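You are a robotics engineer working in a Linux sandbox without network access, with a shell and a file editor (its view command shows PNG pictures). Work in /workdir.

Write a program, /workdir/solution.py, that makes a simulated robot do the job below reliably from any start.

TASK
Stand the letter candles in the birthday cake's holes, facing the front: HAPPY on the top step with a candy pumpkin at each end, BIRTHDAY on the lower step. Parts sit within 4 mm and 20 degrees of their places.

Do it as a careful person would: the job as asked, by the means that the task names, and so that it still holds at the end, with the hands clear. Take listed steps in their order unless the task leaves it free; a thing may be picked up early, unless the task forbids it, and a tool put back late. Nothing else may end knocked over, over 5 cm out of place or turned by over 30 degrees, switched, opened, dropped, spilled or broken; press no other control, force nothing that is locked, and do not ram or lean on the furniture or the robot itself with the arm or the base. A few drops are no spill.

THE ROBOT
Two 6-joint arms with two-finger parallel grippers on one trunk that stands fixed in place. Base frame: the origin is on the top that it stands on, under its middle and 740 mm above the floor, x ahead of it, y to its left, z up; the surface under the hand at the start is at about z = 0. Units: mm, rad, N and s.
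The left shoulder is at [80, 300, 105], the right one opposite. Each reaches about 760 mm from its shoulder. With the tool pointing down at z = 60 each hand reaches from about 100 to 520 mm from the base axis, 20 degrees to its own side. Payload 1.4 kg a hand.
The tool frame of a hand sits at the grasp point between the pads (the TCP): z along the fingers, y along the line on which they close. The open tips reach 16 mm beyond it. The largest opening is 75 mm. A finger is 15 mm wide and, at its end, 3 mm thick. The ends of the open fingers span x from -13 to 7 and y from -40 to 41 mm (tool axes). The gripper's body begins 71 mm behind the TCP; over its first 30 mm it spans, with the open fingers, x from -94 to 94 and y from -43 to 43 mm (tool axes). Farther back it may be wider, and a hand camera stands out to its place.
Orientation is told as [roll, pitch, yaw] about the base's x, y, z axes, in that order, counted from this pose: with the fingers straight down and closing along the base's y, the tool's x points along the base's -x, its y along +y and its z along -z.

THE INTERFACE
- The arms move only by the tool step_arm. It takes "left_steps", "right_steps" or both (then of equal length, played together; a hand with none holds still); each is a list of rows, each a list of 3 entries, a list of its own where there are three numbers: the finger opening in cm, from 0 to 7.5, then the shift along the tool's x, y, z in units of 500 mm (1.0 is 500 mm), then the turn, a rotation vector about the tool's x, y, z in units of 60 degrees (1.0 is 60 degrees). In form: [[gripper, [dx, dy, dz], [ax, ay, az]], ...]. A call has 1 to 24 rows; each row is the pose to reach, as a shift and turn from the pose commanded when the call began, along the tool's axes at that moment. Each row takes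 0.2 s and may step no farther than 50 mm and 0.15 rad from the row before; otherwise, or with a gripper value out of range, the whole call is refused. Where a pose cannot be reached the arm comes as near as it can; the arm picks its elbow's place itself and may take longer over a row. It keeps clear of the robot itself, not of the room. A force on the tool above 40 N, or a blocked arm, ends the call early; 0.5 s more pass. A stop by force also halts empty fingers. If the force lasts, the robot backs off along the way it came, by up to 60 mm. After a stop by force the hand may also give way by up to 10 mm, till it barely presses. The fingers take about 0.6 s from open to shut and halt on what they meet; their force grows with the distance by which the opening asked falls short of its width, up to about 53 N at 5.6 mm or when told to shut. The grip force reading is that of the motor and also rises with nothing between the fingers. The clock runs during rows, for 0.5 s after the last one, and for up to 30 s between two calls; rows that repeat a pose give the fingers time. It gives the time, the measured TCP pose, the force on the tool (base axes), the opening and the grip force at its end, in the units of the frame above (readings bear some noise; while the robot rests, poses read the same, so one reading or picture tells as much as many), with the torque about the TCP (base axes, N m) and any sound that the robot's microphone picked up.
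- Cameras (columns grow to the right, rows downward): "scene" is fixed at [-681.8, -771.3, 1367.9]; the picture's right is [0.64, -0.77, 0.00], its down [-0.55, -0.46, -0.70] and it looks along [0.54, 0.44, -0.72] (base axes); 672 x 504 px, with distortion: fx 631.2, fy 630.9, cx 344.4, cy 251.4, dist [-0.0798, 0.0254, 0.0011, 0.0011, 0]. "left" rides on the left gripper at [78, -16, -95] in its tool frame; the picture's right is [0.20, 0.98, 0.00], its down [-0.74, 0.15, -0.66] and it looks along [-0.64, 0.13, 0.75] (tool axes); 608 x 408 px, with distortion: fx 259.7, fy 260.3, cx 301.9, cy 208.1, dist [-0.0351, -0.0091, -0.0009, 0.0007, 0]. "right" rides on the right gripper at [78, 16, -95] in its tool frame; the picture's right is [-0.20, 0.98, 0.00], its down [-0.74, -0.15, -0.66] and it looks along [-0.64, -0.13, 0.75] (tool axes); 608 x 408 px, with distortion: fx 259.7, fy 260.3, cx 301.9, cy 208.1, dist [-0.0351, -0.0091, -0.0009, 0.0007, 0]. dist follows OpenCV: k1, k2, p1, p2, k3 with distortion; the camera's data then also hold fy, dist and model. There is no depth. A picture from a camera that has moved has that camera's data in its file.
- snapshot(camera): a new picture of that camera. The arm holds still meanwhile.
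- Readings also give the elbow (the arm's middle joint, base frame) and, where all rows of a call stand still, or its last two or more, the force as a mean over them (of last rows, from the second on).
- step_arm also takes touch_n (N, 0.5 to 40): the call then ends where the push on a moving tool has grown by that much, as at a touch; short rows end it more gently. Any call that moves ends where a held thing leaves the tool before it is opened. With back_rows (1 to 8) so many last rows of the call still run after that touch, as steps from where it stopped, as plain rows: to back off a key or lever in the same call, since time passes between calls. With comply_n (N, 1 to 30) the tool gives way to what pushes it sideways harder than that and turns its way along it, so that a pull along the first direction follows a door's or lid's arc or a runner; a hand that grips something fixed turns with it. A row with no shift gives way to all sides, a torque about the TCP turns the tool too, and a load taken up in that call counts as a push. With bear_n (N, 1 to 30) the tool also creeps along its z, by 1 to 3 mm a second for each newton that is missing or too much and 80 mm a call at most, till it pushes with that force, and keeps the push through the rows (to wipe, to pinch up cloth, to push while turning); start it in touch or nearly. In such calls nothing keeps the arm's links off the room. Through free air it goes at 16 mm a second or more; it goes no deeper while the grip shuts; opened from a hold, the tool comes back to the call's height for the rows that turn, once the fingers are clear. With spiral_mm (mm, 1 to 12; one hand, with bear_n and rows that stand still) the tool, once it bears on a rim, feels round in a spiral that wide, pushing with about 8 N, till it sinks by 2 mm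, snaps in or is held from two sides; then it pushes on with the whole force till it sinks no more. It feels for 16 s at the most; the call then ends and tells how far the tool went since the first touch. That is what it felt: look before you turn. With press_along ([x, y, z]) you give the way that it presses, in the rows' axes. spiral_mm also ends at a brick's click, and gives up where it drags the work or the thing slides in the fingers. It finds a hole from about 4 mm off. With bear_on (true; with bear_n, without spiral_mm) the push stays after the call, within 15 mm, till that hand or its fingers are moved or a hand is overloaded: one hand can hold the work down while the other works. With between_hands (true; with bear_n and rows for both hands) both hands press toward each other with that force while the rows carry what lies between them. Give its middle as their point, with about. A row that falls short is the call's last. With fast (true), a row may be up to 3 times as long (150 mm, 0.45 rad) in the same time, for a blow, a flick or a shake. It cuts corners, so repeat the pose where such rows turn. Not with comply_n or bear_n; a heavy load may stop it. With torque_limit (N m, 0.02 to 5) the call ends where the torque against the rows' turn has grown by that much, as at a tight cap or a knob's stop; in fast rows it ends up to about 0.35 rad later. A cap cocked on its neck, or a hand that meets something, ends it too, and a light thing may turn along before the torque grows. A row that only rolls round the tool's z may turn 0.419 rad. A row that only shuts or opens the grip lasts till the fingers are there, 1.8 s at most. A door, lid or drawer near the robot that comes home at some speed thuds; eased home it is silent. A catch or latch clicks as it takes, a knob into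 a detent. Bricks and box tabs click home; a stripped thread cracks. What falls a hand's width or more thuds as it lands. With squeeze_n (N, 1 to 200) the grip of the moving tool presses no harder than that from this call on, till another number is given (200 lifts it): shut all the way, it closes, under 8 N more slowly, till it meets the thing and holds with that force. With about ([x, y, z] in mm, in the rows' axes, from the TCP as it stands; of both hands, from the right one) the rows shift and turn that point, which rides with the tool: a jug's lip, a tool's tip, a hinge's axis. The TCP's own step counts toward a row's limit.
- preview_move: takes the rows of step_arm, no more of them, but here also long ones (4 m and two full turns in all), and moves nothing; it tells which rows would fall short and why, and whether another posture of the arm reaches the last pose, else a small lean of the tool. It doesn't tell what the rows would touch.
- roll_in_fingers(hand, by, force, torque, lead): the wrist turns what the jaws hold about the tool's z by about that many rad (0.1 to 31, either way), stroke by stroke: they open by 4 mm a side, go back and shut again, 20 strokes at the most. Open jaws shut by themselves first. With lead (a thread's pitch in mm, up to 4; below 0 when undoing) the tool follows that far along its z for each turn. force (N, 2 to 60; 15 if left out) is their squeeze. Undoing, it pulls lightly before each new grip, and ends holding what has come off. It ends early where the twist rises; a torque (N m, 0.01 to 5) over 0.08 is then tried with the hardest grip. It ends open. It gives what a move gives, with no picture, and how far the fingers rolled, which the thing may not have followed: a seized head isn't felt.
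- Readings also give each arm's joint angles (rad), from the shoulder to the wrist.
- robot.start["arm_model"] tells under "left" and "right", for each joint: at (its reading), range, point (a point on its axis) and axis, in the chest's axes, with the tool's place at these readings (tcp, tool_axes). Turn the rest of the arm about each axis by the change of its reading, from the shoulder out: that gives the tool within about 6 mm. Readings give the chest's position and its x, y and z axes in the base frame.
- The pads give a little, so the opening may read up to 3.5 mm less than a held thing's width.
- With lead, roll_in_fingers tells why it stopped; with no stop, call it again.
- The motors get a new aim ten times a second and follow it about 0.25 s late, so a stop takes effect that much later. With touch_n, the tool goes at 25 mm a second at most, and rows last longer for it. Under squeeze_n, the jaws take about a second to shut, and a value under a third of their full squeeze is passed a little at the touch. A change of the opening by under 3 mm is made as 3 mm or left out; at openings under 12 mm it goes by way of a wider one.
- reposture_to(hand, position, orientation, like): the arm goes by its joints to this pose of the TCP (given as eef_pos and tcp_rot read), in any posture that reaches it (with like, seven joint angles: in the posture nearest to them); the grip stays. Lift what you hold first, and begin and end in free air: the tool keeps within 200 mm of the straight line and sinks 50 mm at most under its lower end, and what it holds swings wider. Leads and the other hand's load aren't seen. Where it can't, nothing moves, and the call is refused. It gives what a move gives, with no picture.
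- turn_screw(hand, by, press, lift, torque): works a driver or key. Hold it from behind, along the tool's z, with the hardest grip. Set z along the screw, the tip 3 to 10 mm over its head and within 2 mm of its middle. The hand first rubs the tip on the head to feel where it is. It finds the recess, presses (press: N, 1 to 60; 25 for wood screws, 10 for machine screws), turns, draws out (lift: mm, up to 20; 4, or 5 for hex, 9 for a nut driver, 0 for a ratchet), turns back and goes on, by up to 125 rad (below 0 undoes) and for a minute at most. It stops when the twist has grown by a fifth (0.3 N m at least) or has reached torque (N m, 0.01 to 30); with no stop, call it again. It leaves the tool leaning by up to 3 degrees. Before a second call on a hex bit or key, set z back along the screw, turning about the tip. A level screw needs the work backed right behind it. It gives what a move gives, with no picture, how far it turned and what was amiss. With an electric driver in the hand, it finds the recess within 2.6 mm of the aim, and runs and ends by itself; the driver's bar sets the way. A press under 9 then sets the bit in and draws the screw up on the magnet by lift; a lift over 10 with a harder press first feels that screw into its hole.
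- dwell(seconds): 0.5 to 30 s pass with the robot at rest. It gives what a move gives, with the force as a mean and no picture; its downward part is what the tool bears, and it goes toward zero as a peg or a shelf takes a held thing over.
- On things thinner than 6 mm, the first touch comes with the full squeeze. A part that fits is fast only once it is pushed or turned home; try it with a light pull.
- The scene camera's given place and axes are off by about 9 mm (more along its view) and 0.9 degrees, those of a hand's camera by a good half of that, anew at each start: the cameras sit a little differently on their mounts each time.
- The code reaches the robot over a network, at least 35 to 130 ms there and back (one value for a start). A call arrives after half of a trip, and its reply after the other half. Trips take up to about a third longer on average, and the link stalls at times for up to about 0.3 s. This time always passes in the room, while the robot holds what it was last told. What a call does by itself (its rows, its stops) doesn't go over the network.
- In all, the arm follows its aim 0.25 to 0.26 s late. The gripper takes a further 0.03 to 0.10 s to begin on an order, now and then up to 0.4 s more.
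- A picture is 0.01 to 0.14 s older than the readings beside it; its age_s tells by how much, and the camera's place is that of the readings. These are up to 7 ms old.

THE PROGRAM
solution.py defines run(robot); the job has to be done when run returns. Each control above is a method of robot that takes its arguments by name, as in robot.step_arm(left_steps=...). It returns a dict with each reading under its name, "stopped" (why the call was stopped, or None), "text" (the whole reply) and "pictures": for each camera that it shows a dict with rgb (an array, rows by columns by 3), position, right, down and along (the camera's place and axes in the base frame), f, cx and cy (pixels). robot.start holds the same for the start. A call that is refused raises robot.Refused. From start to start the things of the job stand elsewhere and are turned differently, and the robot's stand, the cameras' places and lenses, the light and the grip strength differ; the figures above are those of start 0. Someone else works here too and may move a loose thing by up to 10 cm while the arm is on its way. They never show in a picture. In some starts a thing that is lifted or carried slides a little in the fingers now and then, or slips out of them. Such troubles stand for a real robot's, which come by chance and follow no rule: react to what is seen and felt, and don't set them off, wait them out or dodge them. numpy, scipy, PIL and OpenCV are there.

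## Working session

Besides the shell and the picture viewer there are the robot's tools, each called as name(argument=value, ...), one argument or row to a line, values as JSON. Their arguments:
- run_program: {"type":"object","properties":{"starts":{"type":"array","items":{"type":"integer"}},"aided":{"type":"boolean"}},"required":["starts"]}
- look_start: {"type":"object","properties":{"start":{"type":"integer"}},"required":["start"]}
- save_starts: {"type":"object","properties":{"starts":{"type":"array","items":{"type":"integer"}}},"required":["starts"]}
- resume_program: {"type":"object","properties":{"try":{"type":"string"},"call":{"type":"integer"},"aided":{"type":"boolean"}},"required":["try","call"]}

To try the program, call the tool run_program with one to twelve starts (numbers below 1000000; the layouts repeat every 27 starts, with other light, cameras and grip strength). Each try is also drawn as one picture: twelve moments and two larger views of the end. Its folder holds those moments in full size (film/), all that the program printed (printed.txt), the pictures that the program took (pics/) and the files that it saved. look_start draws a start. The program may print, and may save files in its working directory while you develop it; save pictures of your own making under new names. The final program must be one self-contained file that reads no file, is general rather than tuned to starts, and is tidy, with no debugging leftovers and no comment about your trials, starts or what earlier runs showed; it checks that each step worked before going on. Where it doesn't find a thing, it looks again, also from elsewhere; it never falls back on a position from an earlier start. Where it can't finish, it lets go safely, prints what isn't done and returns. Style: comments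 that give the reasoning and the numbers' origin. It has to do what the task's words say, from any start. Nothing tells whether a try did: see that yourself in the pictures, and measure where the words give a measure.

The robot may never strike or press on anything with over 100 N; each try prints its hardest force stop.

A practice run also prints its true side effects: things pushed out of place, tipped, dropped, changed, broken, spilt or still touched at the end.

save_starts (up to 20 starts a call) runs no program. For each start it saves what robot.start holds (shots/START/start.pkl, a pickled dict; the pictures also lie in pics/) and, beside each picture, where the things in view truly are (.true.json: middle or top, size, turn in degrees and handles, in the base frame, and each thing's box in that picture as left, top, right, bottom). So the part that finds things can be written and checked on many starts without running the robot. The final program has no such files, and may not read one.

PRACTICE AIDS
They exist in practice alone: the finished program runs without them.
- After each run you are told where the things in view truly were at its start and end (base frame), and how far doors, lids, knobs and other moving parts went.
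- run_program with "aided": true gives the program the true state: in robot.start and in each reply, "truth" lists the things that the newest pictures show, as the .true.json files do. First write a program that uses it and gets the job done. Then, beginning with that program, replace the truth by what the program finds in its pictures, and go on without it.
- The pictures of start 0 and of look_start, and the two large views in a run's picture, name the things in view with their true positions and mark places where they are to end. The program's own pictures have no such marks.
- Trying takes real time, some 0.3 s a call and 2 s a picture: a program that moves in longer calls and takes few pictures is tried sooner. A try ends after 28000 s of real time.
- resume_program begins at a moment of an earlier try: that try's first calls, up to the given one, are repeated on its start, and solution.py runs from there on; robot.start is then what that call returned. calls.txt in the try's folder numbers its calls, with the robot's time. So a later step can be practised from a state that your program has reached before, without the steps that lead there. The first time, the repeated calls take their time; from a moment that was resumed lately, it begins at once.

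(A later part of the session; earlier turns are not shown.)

View /workdir/view/a.png

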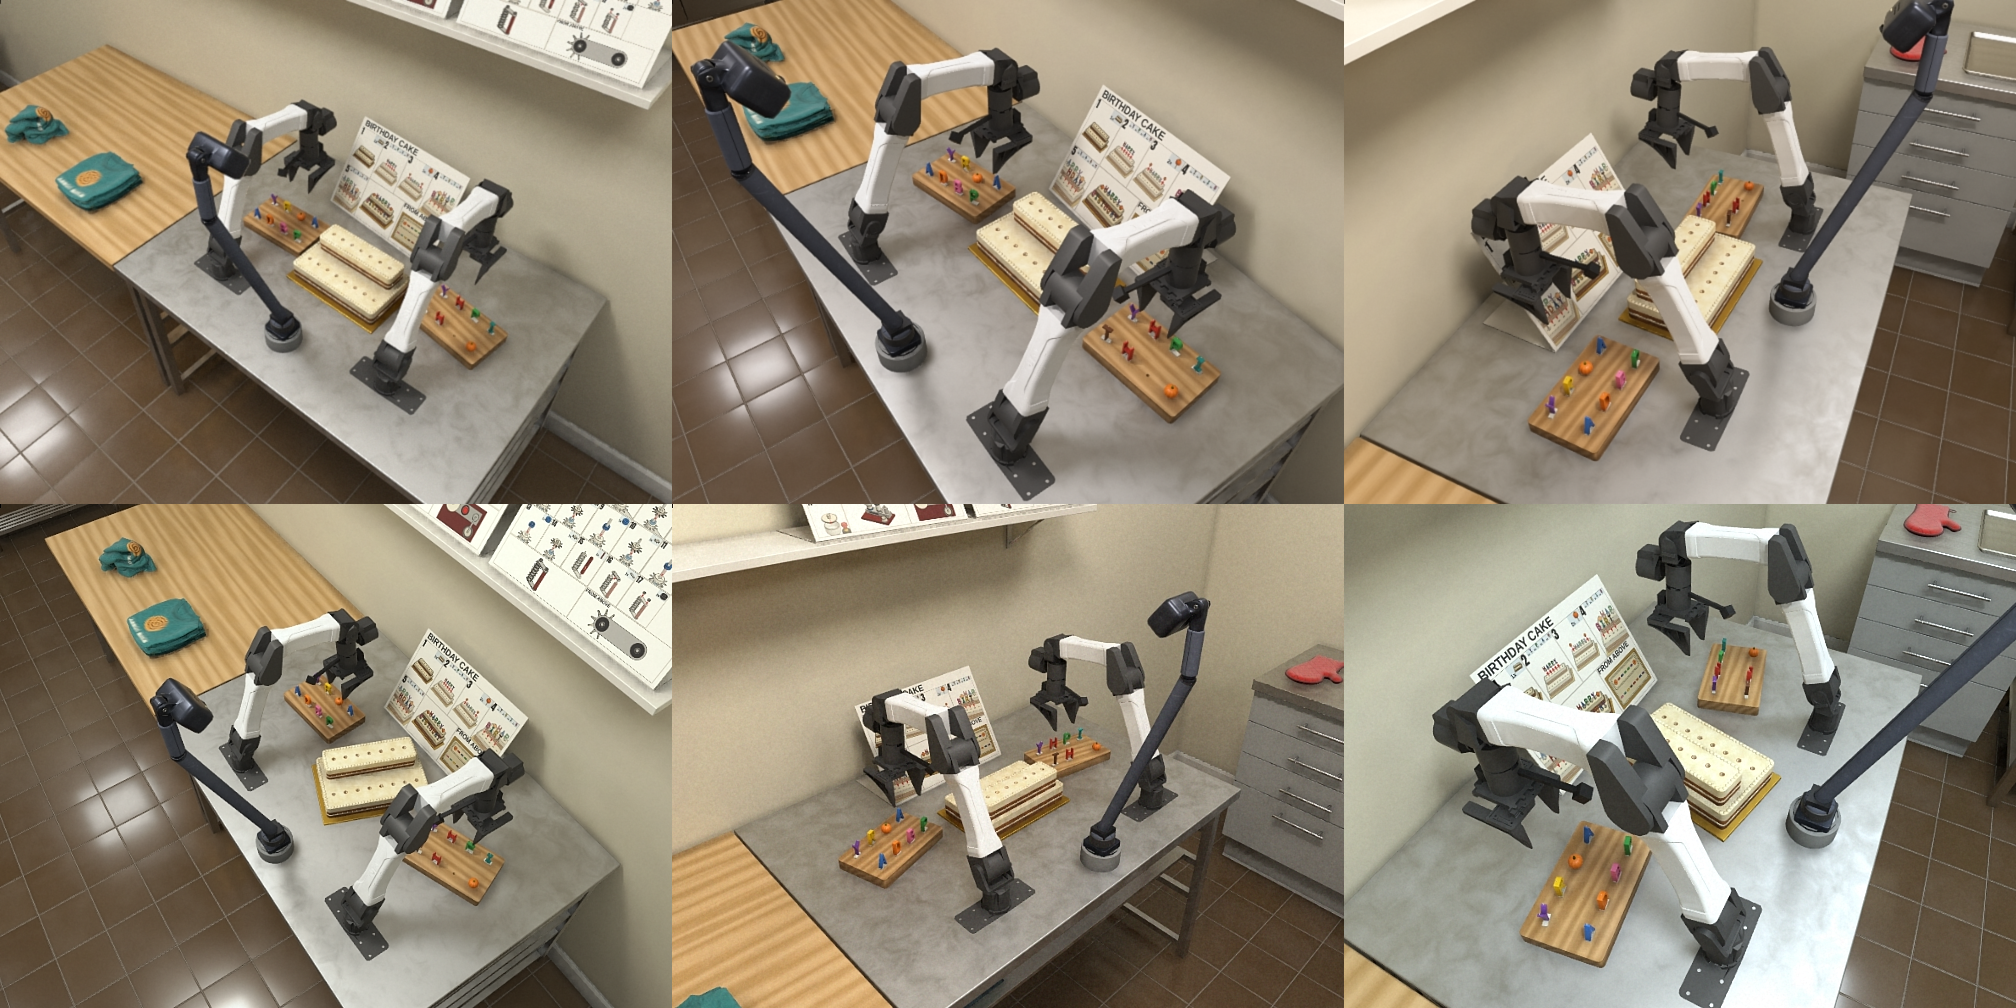

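View /workdir/view/b.png

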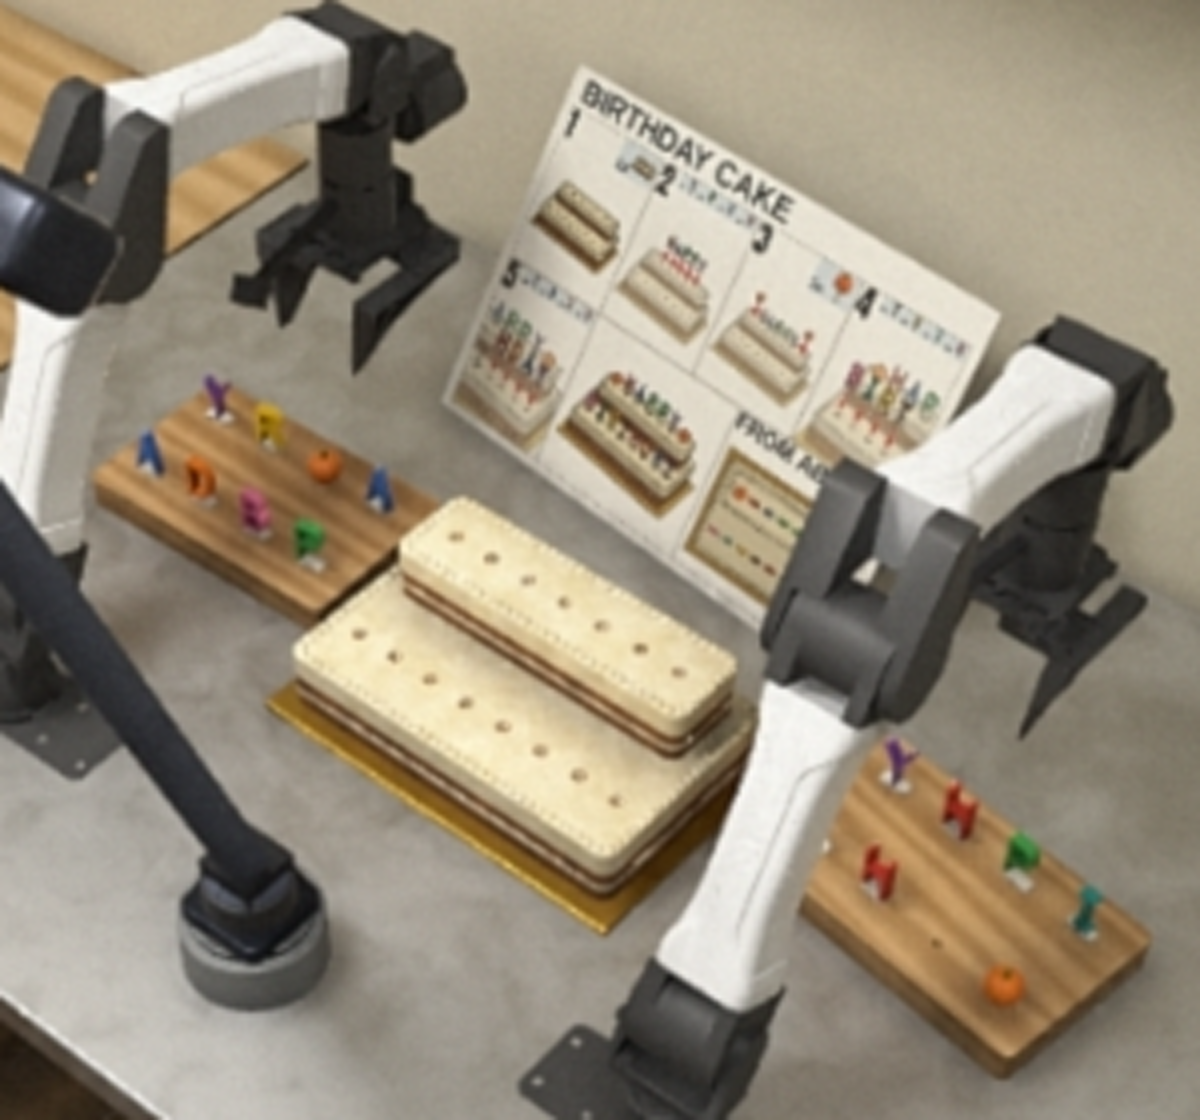

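```bash
cd /workdir; python3 -c "
import cv2,numpy as np
for k,b in enumerate([6,15]):
    ims=[cv2.imread(f'shots/{s}/pics/000_scene.png') for s in range(b,b+9)]
    for i,im in enumerate(ims): cv2.putText(im,str(b+i),(10,30),0,1,(0,0,255),2)
    cv2.imwrite(f'view/a{k}.png',np.vstack([np.hstack(ims[:3]),np.hstack(ims[3:6]),np.hstack(ims[6:])]))
"
```

```text
(no output)
```

View /workdir/view/a0.png

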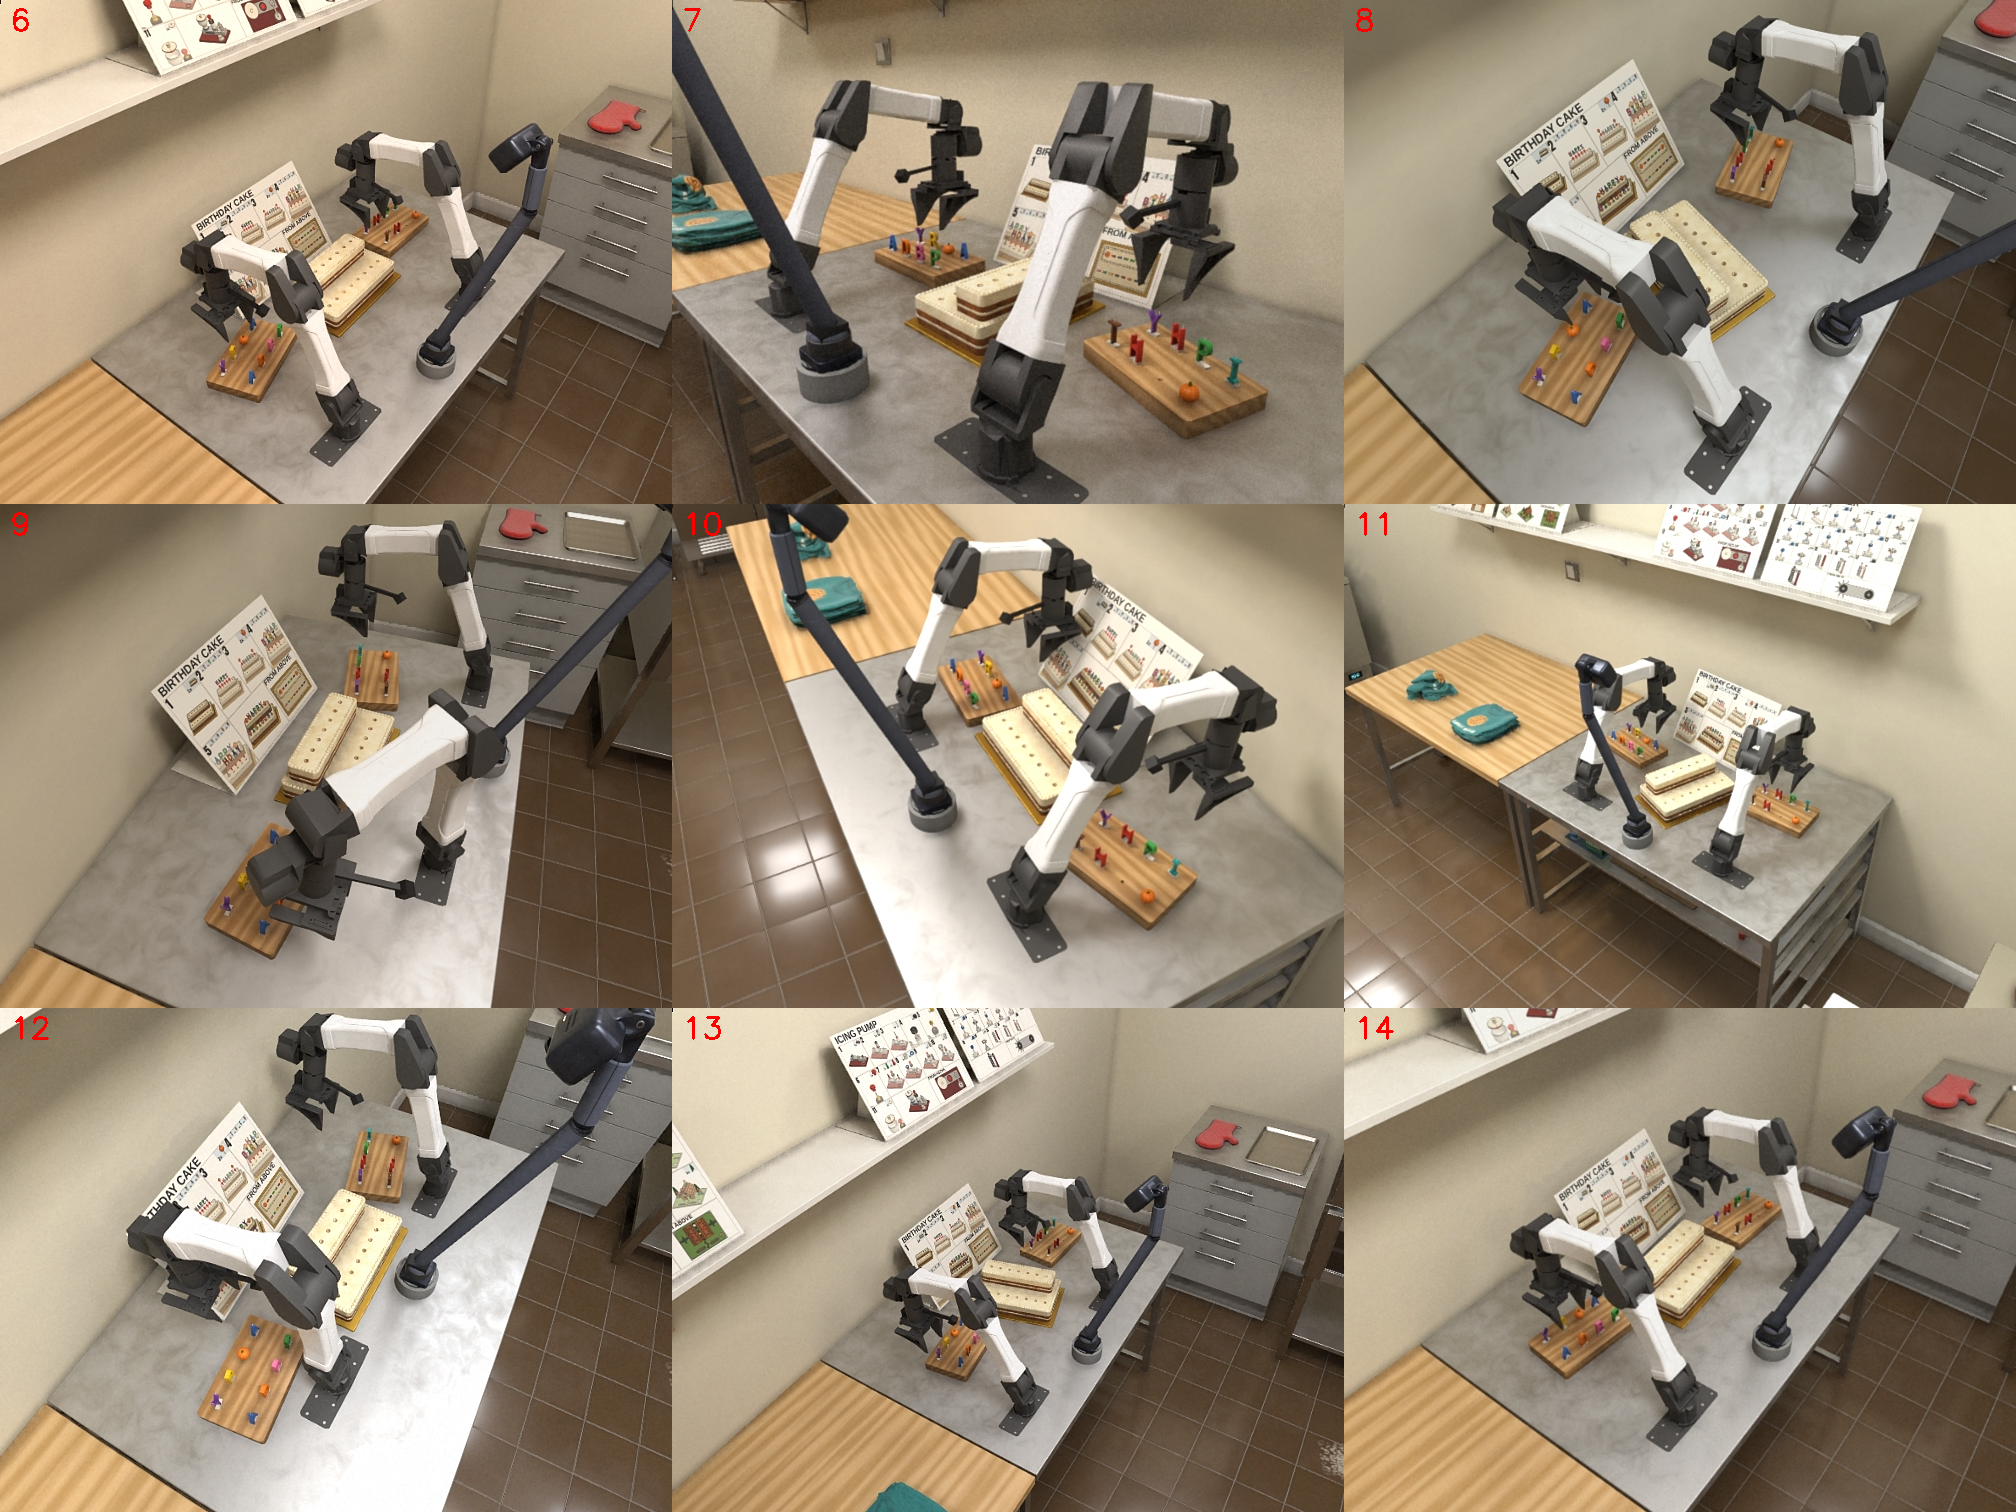

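View /workdir/view/a1.png

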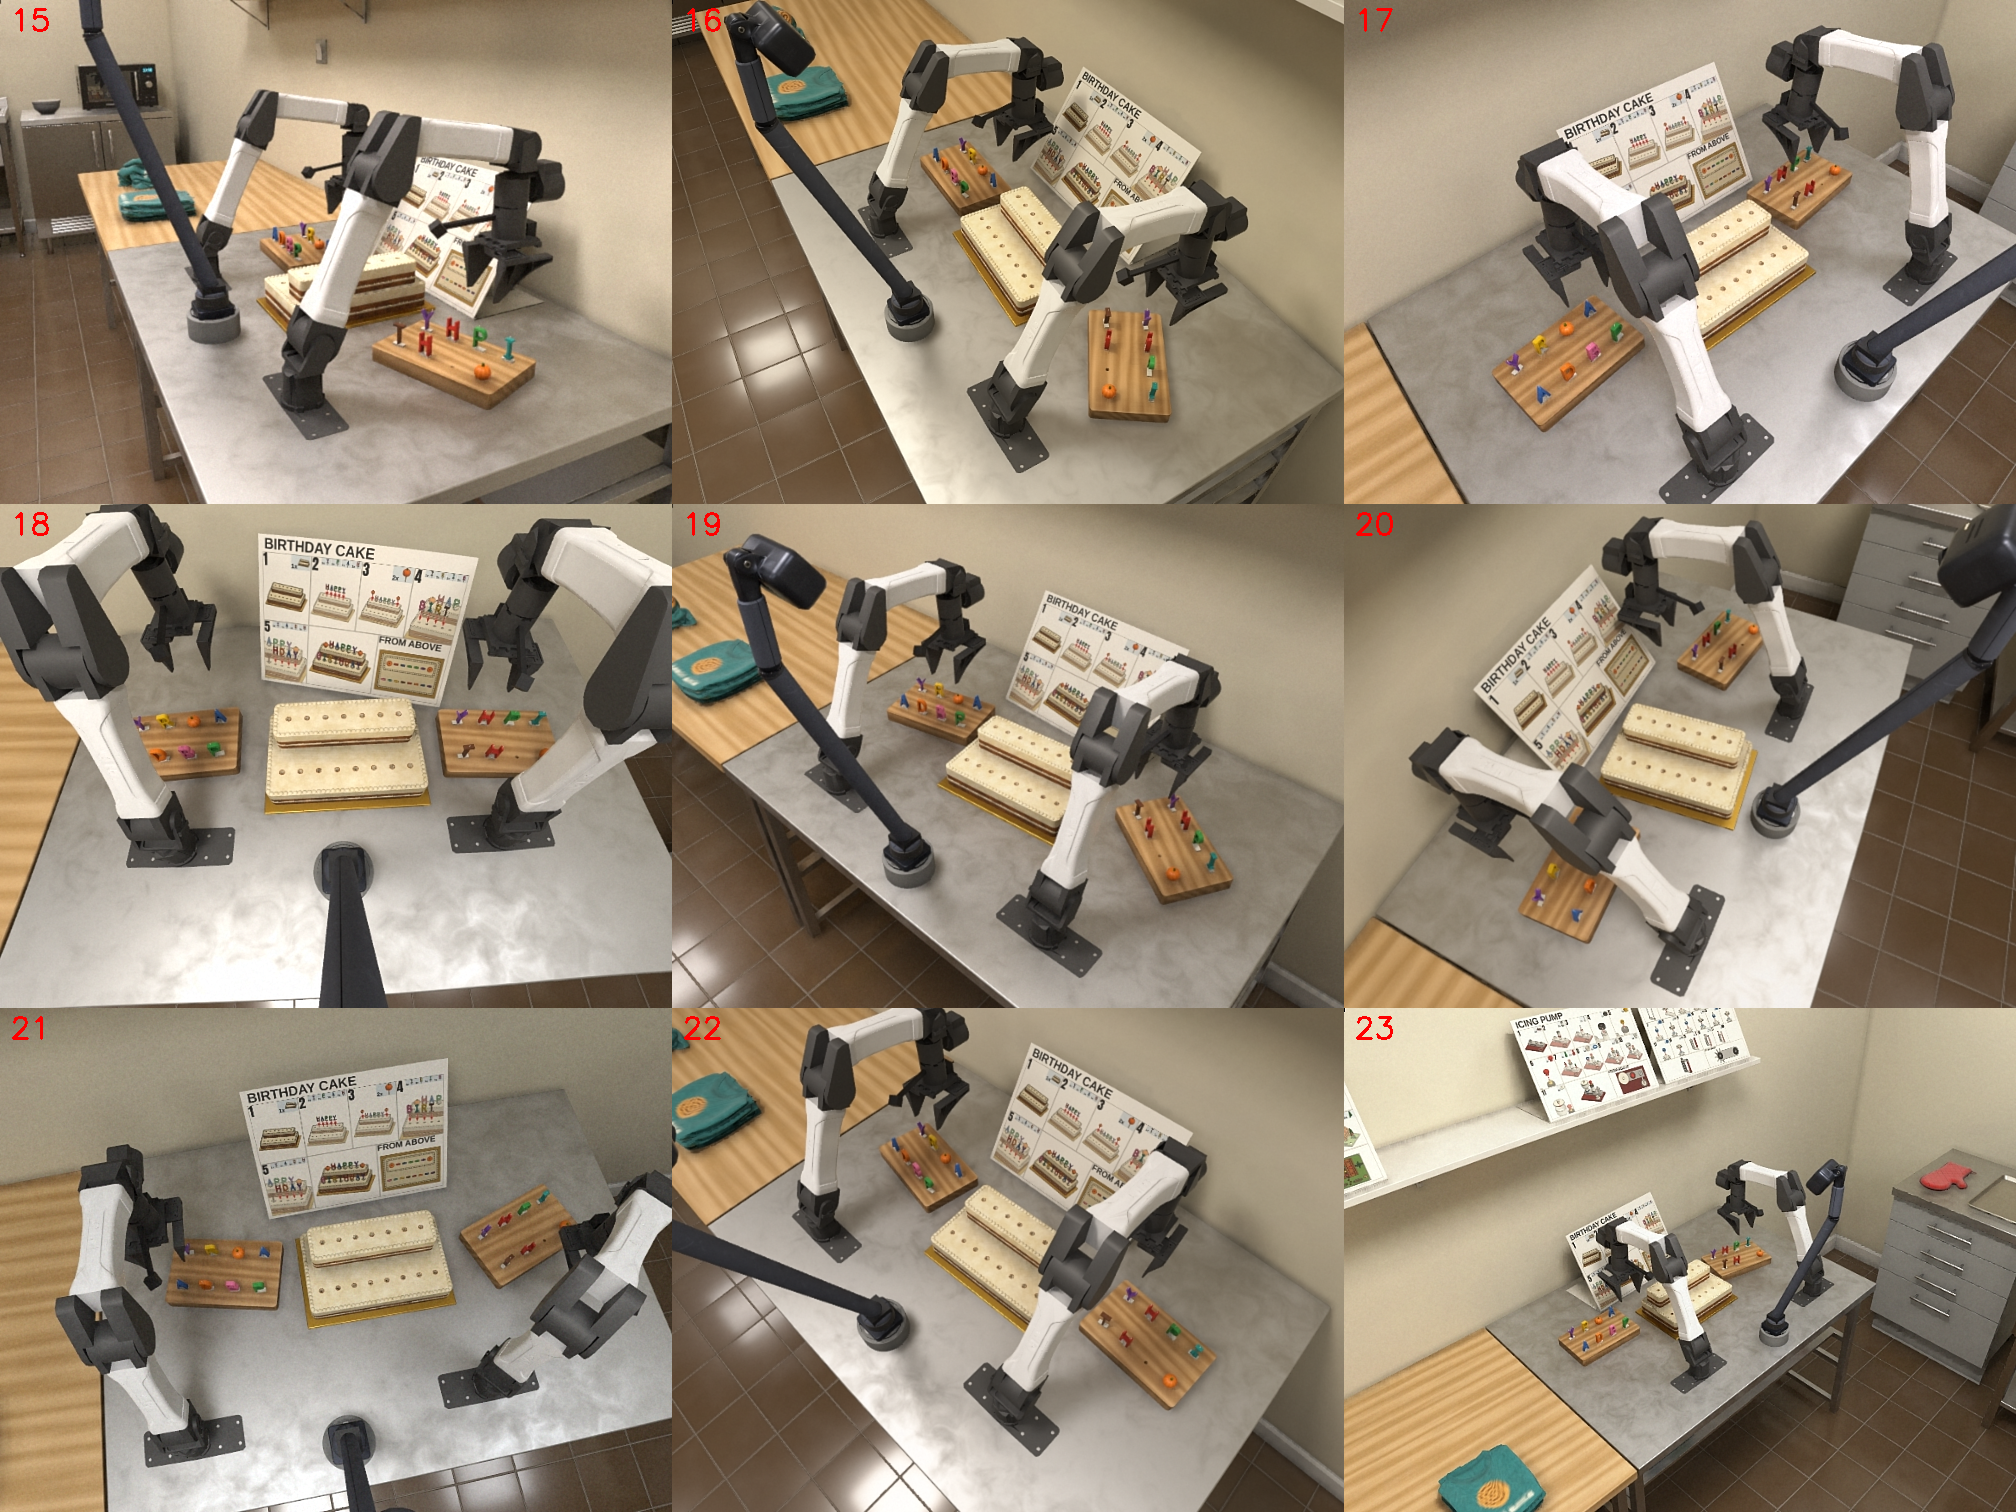

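look_start(
  start=4,
)

```text
time_s: 0.0
left_eef_pos: [400.0, 296.3, 130.0]
left_tcp_rot: [-0.01, -0.009, 0.011]
left_force: [-0.9, -0.3, -0.6]
left_ft_torque: [-0.03, -0.01, -0.01]
left_width: 75.0
left_finger_force: 0.1
left_joint angles: [0.003, 0.435, 0.0, 1.274, 1.426, 1.56, 0.014]
left_elbow: [191.0, 299.0, 345.0]
right_eef_pos: [399.4, -297.0, 130.6]
right_tcp_rot: [0.007, -0.007, -0.007]
right_force: [-1.2, 0.1, -1.0]
right_ft_torque: [0.03, -0.02, 0.02]
right_width: 75.0
right_finger_force: 0.0
right_joint angles: [0.003, 0.433, 0.0, 1.272, 1.429, 1.564, 0.012]
right_elbow: [190.9, -299.1, 344.9]
chest position: [0.1, -0.0, 105.1]
chest axes: [[1.0, 0.0, 0.0], [0.0, 1.0, 0.0], [0.0, 0.0, 1.0]]
pictures: runs/003_start4/pics/000_scene.png, runs/003_start4/pics/000_right.png, runs/003_start4/pics/000_left.png
```

```bash
cd /workdir; cat > dev/base.py <<'E'
import numpy as np, pickle, time
from scipy.spatial.transform import Rotation as Rot
R0=np.diag([-1.,1,-1])
def rv(v): return Rot.from_rotvec(np.asarray(v,float)).as_matrix()
def lg(R): return Rot.from_matrix(R).as_rotvec()
def T_(R,p):
    T=np.eye(4); T[:3,:3]=R; T[:3,3]=p; return T
def inv(T): return T_(T[:3,:3].T,-T[:3,:3].T@T[:3,3])
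def rpy(a): return Rot.from_euler('xyz',a).as_matrix()@R0
def tool(p,yaw=0,tilt=0,roll=0):
    # yaw about base z, tilt about tool y, roll about tool x (deg)
    return T_(rv([0,0,np.radians(yaw)])@R0@rv([0,np.radians(tilt),0])@rv([np.radians(roll),0,0]),p)
def meas(r,h): return T_(rpy(r[h+'_tcp_rot']),r[h+'_eef_pos'])
class Kin:
    def __init__(s,m,chest):
        k=[0,1,3,4,5,6]
        s.at=np.array(m['at'])[k]; s.rng=np.array(m['range'])[k]
        s.pt=np.array(m['point'])[k]+chest; s.ax=np.array(m['axis'])[k]; s.ax/=np.linalg.norm(s.ax,axis=1)[:,None]
        u,_,v=np.linalg.svd(np.array(m['tool_axes']).T)
        s.T0=T_(u@v,np.array(m['tcp'])+chest)
    def fk(s,q,jac=False):
        T=np.eye(4); P=[];A=[]
        for i in range(6):
            P.append(T[:3,:3]@s.pt[i]+T[:3,3]); A.append(T[:3,:3]@s.ax[i])
            R=rv(s.ax[i]*(q[i]-s.at[i])); T=T@T_(R,s.pt[i]-R@s.pt[i])
        T=T@s.T0
        if not jac: return T
        P=np.array(P);A=np.array(A)
        return T,np.vstack([np.cross(A,T[:3,3]-P).T,A.T]),P
    def ik(s,T,q):
        q=np.array(q,float)
        for _ in range(60):
            F,J,_p=s.fk(q,True)
            e=np.r_[T[:3,3]-F[:3,3],200*lg(T[:3,:3]@F[:3,:3].T)]
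            if np.abs(e).max()<0.02: return q
            J=J.copy(); J[3:]*=200
            d=np.linalg.solve(J.T@J+25*np.eye(6),J.T@e)
            q=np.clip(q+d*min(1,0.4/np.abs(d).max()),s.rng[:,0],s.rng[:,1])
        return None
def q_of(r,h): return np.array(r[h+'_joint angles'])[[0,1,3,4,5,6]]
class Bot:
    def __init__(s,robot):
        s.r=robot; s.last=robot.start; s.log=[]
        s.cmd={h:meas(s.last,h) for h in('left','right')}
        s.grip={'left':7.5,'right':7.5}
        s.kin={h:Kin(robot.start['arm_model'][h],np.array(robot.start['chest position'])) for h in s.cmd}
    def rec(s,tag,r,h=None):
        s.last=r
        s.log.append(dict(tag=tag,h=h,cmd={k:v.copy() for k,v in s.cmd.items()},r=r))
    def move(s,h,T,grip=None,step=30,astep=0.12,hold=0,tag='',**kw):
        if grip is not None: s.grip[h]=grip
        while True:
            D=inv(s.cmd[h])@T; w=lg(D[:3,:3]); p=D[:3,3]
            n=int(max(1,np.ceil(np.linalg.norm(p)/step),np.ceil(np.linalg.norm(w)/astep)))
            m=min(n,24-hold)
            rows=[[s.grip[h],list(p*k/n/500),list(w*k/n/(np.pi/3))] for k in range(1,m+1)]
            rows+=[rows[-1]]*hold
            r=s.r.step_arm(**{h+'_steps':rows},**kw)
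            s.cmd[h]=s.cmd[h]@T_(rv(w*m/n),p*m/n)
            s.rec(tag,r,h)
            if r['stopped']: print('STOP',r['stopped']); s.cmd[h]=meas(r,h); return r
            if m==n: return r
    def err(s,h):
        M=meas(s.last,h); return np.round(M[:3,3]-s.cmd[h][:3,3],1),np.round(np.degrees(lg(M[:3,:3]@s.cmd[h][:3,:3].T)),2)
    def snap(s,c,tag=''):
        r=s.r.snapshot(camera=c); s.log.append(dict(tag='snap '+tag,h=c,cmd={k:v.copy() for k,v in s.cmd.items()},r=r)); return r
    def save(s): pickle.dump(s.log,open('log.pkl','wb'))
E
cat > dev/e1.py <<'E'
def run(robot):
    b=Bot(robot)
    try:
        t=time.time()
        r=b.move('left',tool([330,296,170],0,0)); print(r['text'],r.keys(),r['pictures'].keys(),time.time()-t,b.err('left'))
        t=time.time(); r=b.snap('left'); print(r['text'],r.keys(),time.time()-t)
        print(robot.preview_move(left_steps=[[7.5,[-0.8,0,0],[0,0,0]]]))
        for T in [tool([277,290,150],0,0),tool([250,290,120],0,25),tool([277,257,100],0,25),tool([277,257,100],-80,0),tool([277,257,100],-80,20),tool([277,257,200],-30,0),tool([290,100,220],-45,-15),tool([300,20,220],-45,-25)]:
            q=b.kin['left'].ik(T,q_of(b.last,'left'))
            print(q)
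            if q is None: continue
            r=b.move('left',T); print(b.err('left'),r['left_force'],q_of(r,'left')-q, np.round((inv(b.kin['left'].fk(q_of(r,'left')))@meas(r,'left'))[:3,3],2))
            b.snap('left')
        b.snap('scene')
    finally: b.save()
E
cat dev/base.py dev/e1.py > solution.py
```

```text
(no output)
```

run_program(
  starts=[0],
  aided=true,
)

```text
start 0: the program ran to its end; ended at 11 s after 14 calls; force stops 0; side effects: none; picture: runs/004_start0/film.png
truly, at the start (base frame, mm): birthday cake middle [266.0, -16.0, 52.0], turned -91.0 degrees; candy pumpkin middle [357.0, 258.0, 31.0], turned -82.0 degrees; letter h candle middle [287.0, -302.0, 37.0], turned -109.0 degrees; letter a candle middle [275.0, 369.0, 37.0], turned -86.0 degrees; letter p candle middle [357.0, -370.0, 37.0], turned -104.0 degrees; letter p candle middle [278.0, 201.0, 37.0], turned -79.0 degrees; letter y candle middle [375.0, -260.0, 37.0], turned -93.0 degrees; candy pumpkin middle [268.0, -412.0, 31.0], turned -109.0 degrees; letter b candle middle [277.0, 257.0, 37.0], turned -86.0 degrees; letter i candle middle [347.0, -426.0, 37.0], turned -104.0 degrees; letter r candle middle [356.0, 314.0, 37.0], turned -79.0 degrees; letter h candle middle [366.0, -315.0, 37.0], turned -109.0 degrees; letter d candle middle [276.0, 313.0, 37.0], turned -86.0 degrees; letter a candle middle [358.0, 202.0, 37.0], turned -93.0 degrees; letter y candle middle [355.0, 370.0, 37.0], turned -79.0 degrees; candle block middle [316.0, 286.0, 14.0], turned -89.0 degrees
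truly, at the end (base frame, mm): birthday cake middle [266.0, -16.0, 52.0], turned -91.0 degrees; candy pumpkin middle [357.0, 258.0, 31.0], turned -82.0 degrees; letter h candle middle [287.0, -302.0, 37.0], turned -109.0 degrees; letter a candle middle [275.0, 369.0, 37.0], turned -86.0 degrees; letter p candle middle [357.0, -370.0, 37.0], turned -104.0 degrees; letter p candle middle [278.0, 201.0, 37.0], turned -79.0 degrees; letter y candle middle [375.0, -260.0, 37.0], turned -93.0 degrees; candy pumpkin middle [268.0, -412.0, 31.0], turned -109.0 degrees; letter b candle middle [277.0, 257.0, 37.0], turned -86.0 degrees; letter i candle middle [347.0, -426.0, 37.0], turned -104.0 degrees; letter r candle middle [356.0, 314.0, 37.0], turned -79.0 degrees; letter t candle middle [297.0, -246.0, 37.0], turned -93.0 degrees; letter h candle middle [366.0, -315.0, 37.0], turned -109.0 degrees; letter d candle middle [276.0, 313.0, 37.0], turned -86.0 degrees; letter a candle middle [358.0, 202.0, 37.0], turned -93.0 degrees; letter y candle middle [355.0, 370.0, 37.0], turned -79.0 degrees
me': 'candy pumpkin', 'centre': [268.0, -412.0, 31.0], 'size': [26.0, 26.0, 49.0], 'yaw': -109.0, 'tilt': 0, 'foot_top_z': [6.0, 55.0]}, {'name': 'letter b candle', 'centre': [277.0, 257.0, 37.0], 'size': [22.0, 9.0, 62.0], 'yaw': -86.0, 'tilt': 0, 'foot_top_z': [6.0, 68.0]}, {'name': 'letter i candle', 'centre': [347.0, -426.0, 37.0], 'size': [22.0, 9.0, 62.0], 'yaw': -104.0, 'tilt': 0, 'foot_top_z': [6.0, 68.0]}, {'name': 'letter r candle', 'centre': [356.0, 314.0, 37.0], 'size': [22.0, 9.0, 62.0], 'yaw': -79.0, 'tilt': 0, 'foot_top_z': [6.0, 68.0]}, {'name': 'letter h candle', 'centre': [366.0, -315.0, 37.0], 'size': [22.0, 9.0, 62.0], 'yaw': -109.0, 'tilt': 0, 'foot_top_z': [6.0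, 68.0]}, {'name': 'letter d candle', 'centre': [276.0, 313.0, 37.0], 'size': [22.0, 9.0, 62.0], 'yaw': -86.0, 'tilt': 0, 'foot_top_z': [6.0, 68.0]}, {'name': 'letter a candle', 'centre': [358.0, 202.0, 37.0], 'size': [22.0, 9.0, 62.0], 'yaw': -93.0, 'tilt': 0, 'foot_top_z': [6.0, 68.0]}, {'name': 'letter y candle', 'centre': [355.0, 370.0, 37.0], 'size': [22.0, 9.0, 62.0], 'yaw': -79.0, 'tilt': 0, 'foot_top_z': [6.0, 68.0]}, {'name': 'topper block', 'centre': [322.0, -336.0, 14.0], 'size': [240.0, 150.0, 28.0], 'yaw': -100.0, 'tilt': 0, 'foot_top_z': [0.0, 28.0]}], 'pictures': {}}
[ 0.03809475 -0.03807942  1.76424755  1.41545222  1.57082592  0.03817677]
(array([-3.1,  1.3, -0.4]), array([-0.4 ,  1.21, -0.51])) [2.7, 1.2, 1.6] [-0.00709475  0.00707942 -0.00124755  0.01554778 -0.00682592 -0.01517677] [-0.01  0.13  0.  ]
None
None
[ 0.36646995 -0.11400122  2.0326754   1.22293742  1.57082342 -1.02970871]
(array([-2.2, -0.7,  0.2]), array([-0.35,  0.63,  1.68])) [3.7, -0.5, 1.4] [-0.00146995  0.00400122 -0.0066754   0.00906258 -0.00882342  0.02770871] [ 0.46 -0.06  0.42]
[ 0.53773578  0.08949648  1.94068977  1.34497888  1.8326574  -0.82754597]
(array([ 1.5, -3.8, -2.9]), array([-1.84,  0.24, -0.83])) [-4.5, 3.0, -2.3] [-0.00373578 -0.00249648  0.00231023 -0.01697888 -0.0266574  -0.02445403] [ 0.11  0.12 -0.23]
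None
[ 0.71522674  0.12189501  1.29721273  1.46132685  1.55269326 -0.06770848]
(array([1. , 4.3, 1. ]), array([ 0.9 , -0.36, -1.29])) [-3.0, 3.0, -3.7] [-0.00322674  0.00010499 -0.00521273  0.01167315  0.00930674 -0.02829152] [0.12 0.13 0.06]
[0.86867738 0.20104305 1.23407817 1.27149894 1.60601278 0.07558566]
(array([-5.4,  3.5,  1.7]), array([ 0.5 ,  1.15, -1.11])) [-2.8, 4.8, -4.6] [-0.00167738 -0.00204305 -0.01107817  0.03250106 -0.01801278 -0.01458566] [-0.08 -0.13  0.37]
```

```bash
cd /workdir/runs/004_start0; ls . pics film; cat calls.txt | cut -c1-200; cut -c1-260 printed.txt | grep -v -E "^(right|chest)" | head -60
```

```text
.:
calls.txt
film
film.png
log.pkl
pics
printed.txt
solution.py

film:
00_0s.png
01_0s.png
02_6s.png
03_6s.png
04_6s.png
05_11s.png
06_11s.png
07_11s.png
08_11s.png
09_11s.png
10_11s.png
11_11s.png

pics:
000_left.json
000_left.png
000_right.json
000_right.png
000_scene.json
000_scene.png
002_left.json
002_left.png
005_left.json
005_left.png
008_left.json
008_left.png
010_left.json
010_left.png
012_left.json
012_left.png
015_left.json
015_left.png
016_scene.json
016_scene.png
1 1.2 s step_arm
2 1.4 s snapshot
3 1.5 s preview_move
4 2.5 s step_arm
5 2.6 s snapshot
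6 5.7 s step_arm
7 5.8 s snapshot
8 7.1 s step_arm
9 7.2 s snapshot
10 9.5 s step_arm
11 9.6 s snapshot
12 10.8 s step_arm
13 10.9 s snapshot
14 11.1 s snapshot
time_s: 1.2
left_eef_pos: [333.3, 295.7, 169.2]
left_tcp_rot: [-0.011, -0.011, 0.003]
left_force: [3.5, 0.0, 2.4]
left_ft_torque: [-0.06, -0.05, -0.03]
left_width: 75.0
left_finger_force: 0.1
left_joint angles: [0.009, 0.178, 0.0, 1.452, 1.501, 1.562, 0.012]
left_elbow: [127.0, 299.1, 364.9]
left joints allow a turn about the tool's z of: [2.094, -2.094]
taken dict_keys(['stopped', 'text', 'taken', 'truth', 'pictures']) 4.294321537017822
{'stopped': None, 'text': 'left hand would fall short: row 1 (row 1: joint 4 at its end (1 is at the shoulder); short by 371.0 mm and 0.0 rad; no clear posture reaches the last pose from here)', 'left hand would fall short': 'row 1 (row 1: joint 4 at its end (
[ 0.03809475 -0.03807942  1.76424755  1.41545222  1.57082592  0.03817677]
(array([-3.1,  1.3, -0.4]), array([-0.4 ,  1.21, -0.51])) [2.7, 1.2, 1.6] [-0.00709475  0.00707942 -0.00124755  0.01554778 -0.00682592 -0.01517677] [-0.01  0.13  0.  ]
None
None
[ 0.36646995 -0.11400122  2.0326754   1.22293742  1.57082342 -1.02970871]
(array([-2.2, -0.7,  0.2]), array([-0.35,  0.63,  1.68])) [3.7, -0.5, 1.4] [-0.00146995  0.00400122 -0.0066754   0.00906258 -0.00882342  0.02770871] [ 0.46 -0.06  0.42]
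[ 0.53773578  0.08949648  1.94068977  1.34497888  1.8326574  -0.82754597]
(array([ 1.5, -3.8, -2.9]), array([-1.84,  0.24, -0.83])) [-4.5, 3.0, -2.3] [-0.00373578 -0.00249648  0.00231023 -0.01697888 -0.0266574  -0.02445403] [ 0.11  0.12 -0.23]
None
[ 0.71522674  0.12189501  1.29721273  1.46132685  1.55269326 -0.06770848]
(array([1. , 4.3, 1. ]), array([ 0.9 , -0.36, -1.29])) [-3.0, 3.0, -3.7] [-0.00322674  0.00010499 -0.00521273  0.01167315  0.00930674 -0.02829152] [0.12 0.13 0.06]
[0.86867738 0.20104305 1.23407817 1.27149894 1.60601278 0.07558566]
(array([-5.4,  3.5,  1.7]), array([ 0.5 ,  1.15, -1.11])) [-2.8, 4.8, -4.6] [-0.00167738 -0.00204305 -0.01107817  0.03250106 -0.01801278 -0.01458566] [-0.08 -0.13  0.37]
```

View /workdir/runs/004_start0/film.png

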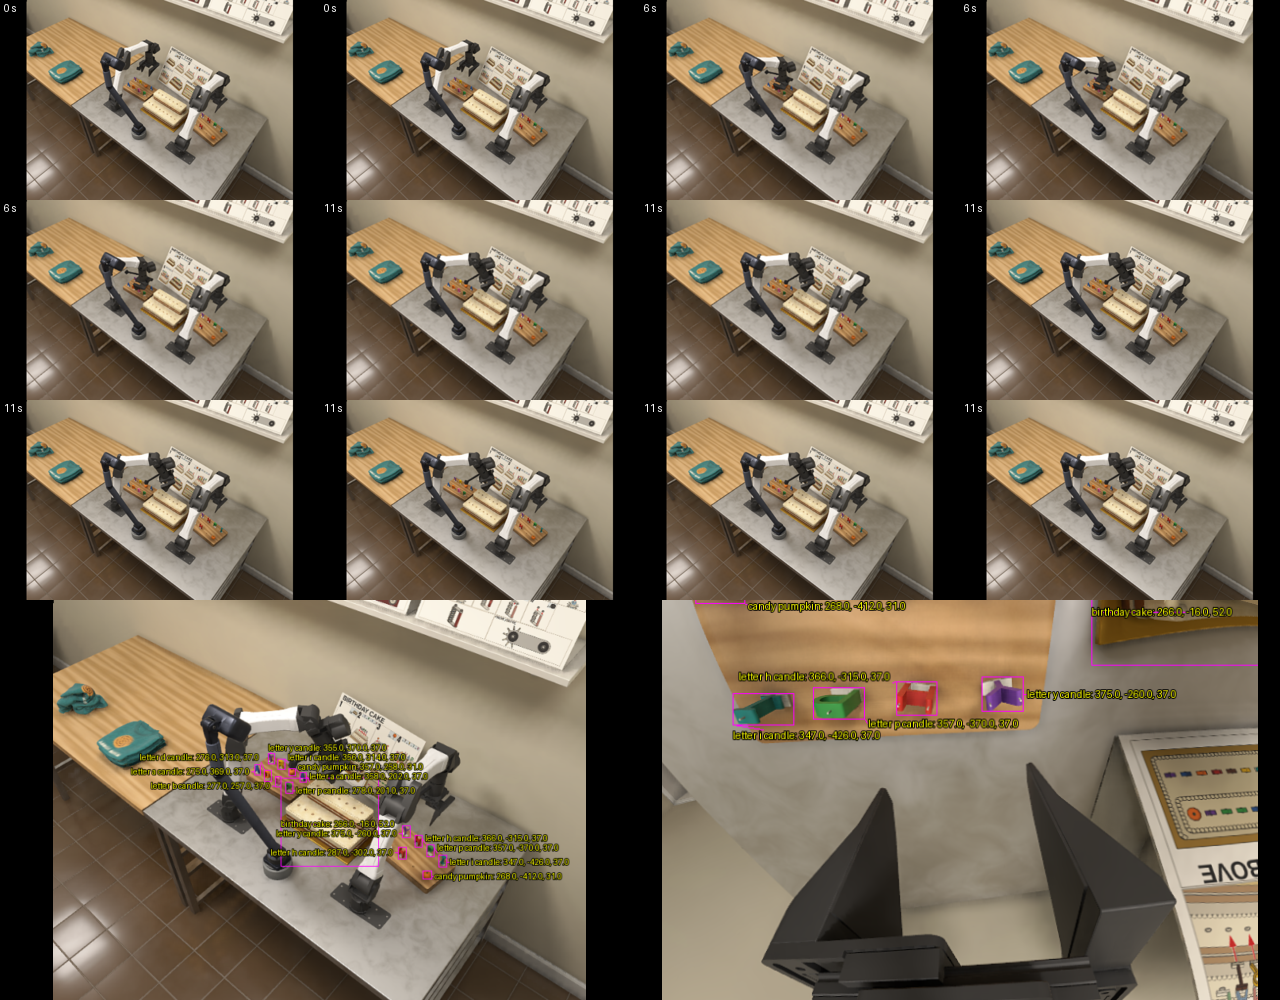

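```bash
cd /workdir; cat > dev/mont.py <<'E'
import cv2,numpy as np,sys
def mont(ims,cols,out,scale=1,labels=None):
    ims=[cv2.resize(i,None,fx=scale,fy=scale,interpolation=cv2.INTER_CUBIC if scale>1 else cv2.INTER_AREA) for i in ims]
    h=max(i.shape[0] for i in ims); w=max(i.shape[1] for i in ims)
    rows=(len(ims)+cols-1)//cols
    M=np.zeros((rows*h,cols*w,3),np.uint8)
    for k,i in enumerate(ims):
        y,x=k//cols*h,k%cols*w; M[y:y+i.shape[0],x:x+i.shape[1]]=i
        if labels: cv2.putText(M,str(labels[k]),(x+3,y+14),0,0.45,(0,0,255),1)
    cv2.imwrite(out,M)
if __name__=='__main__':
    out,cols,scale=sys.argv[1],int(sys.argv[2]),float(sys.argv[3])
    fs=sys.argv[4:]
    mont([cv2.imread(f)[::-1,::-1] if 'scene' not in f and 'film' not in f else cv2.imread(f) for f in fs],cols,out,scale,[f.split('/')[-1] for f in fs])
E
python3 dev/mont.py view/a.png 3 1 runs/004_start0/pics/0{02,05,08,10,12,15}_left.png
```

```text
(no output)
```

View /workdir/view/a.png

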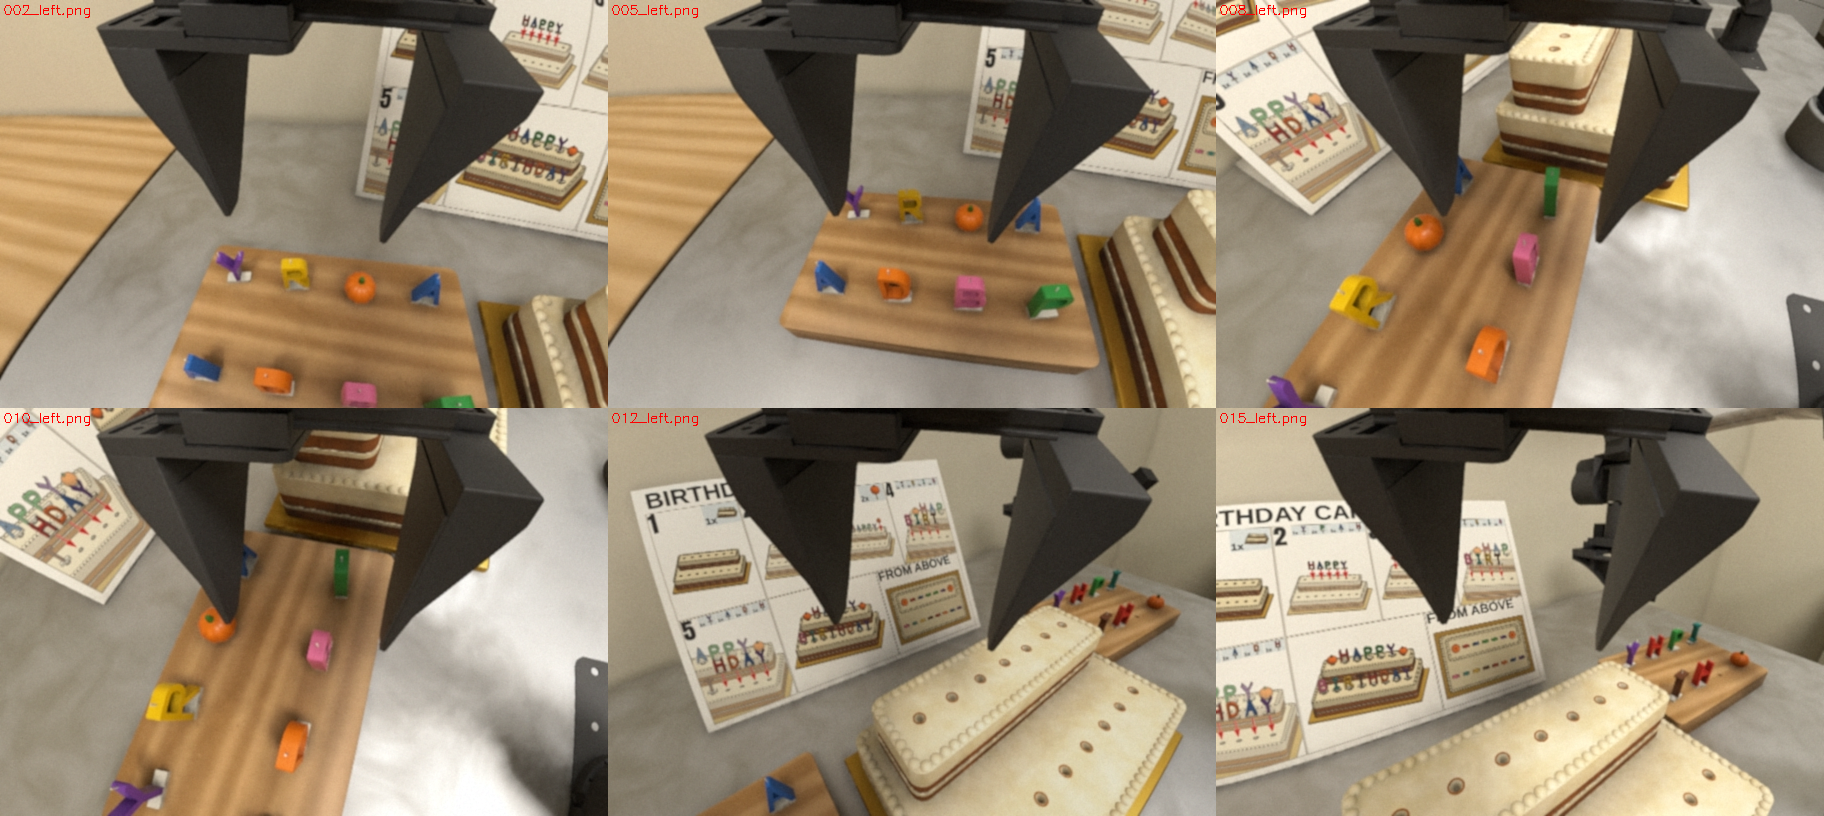

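```bash
cd /workdir; python3 -c "
import cv2,sys
sys.path.insert(0,'dev')
from mont import mont
L=lambda n:cv2.imread(f'runs/004_start0/pics/{n}_left.png')[::-1,::-1]
mont([L('005')[170:330,190:490],L('015')[248:408,160:460],L('008')[220:400,30:330],L('010')[228:408,30:330]],2,'view/a.png',3)
"
```

```text
(no output)
```

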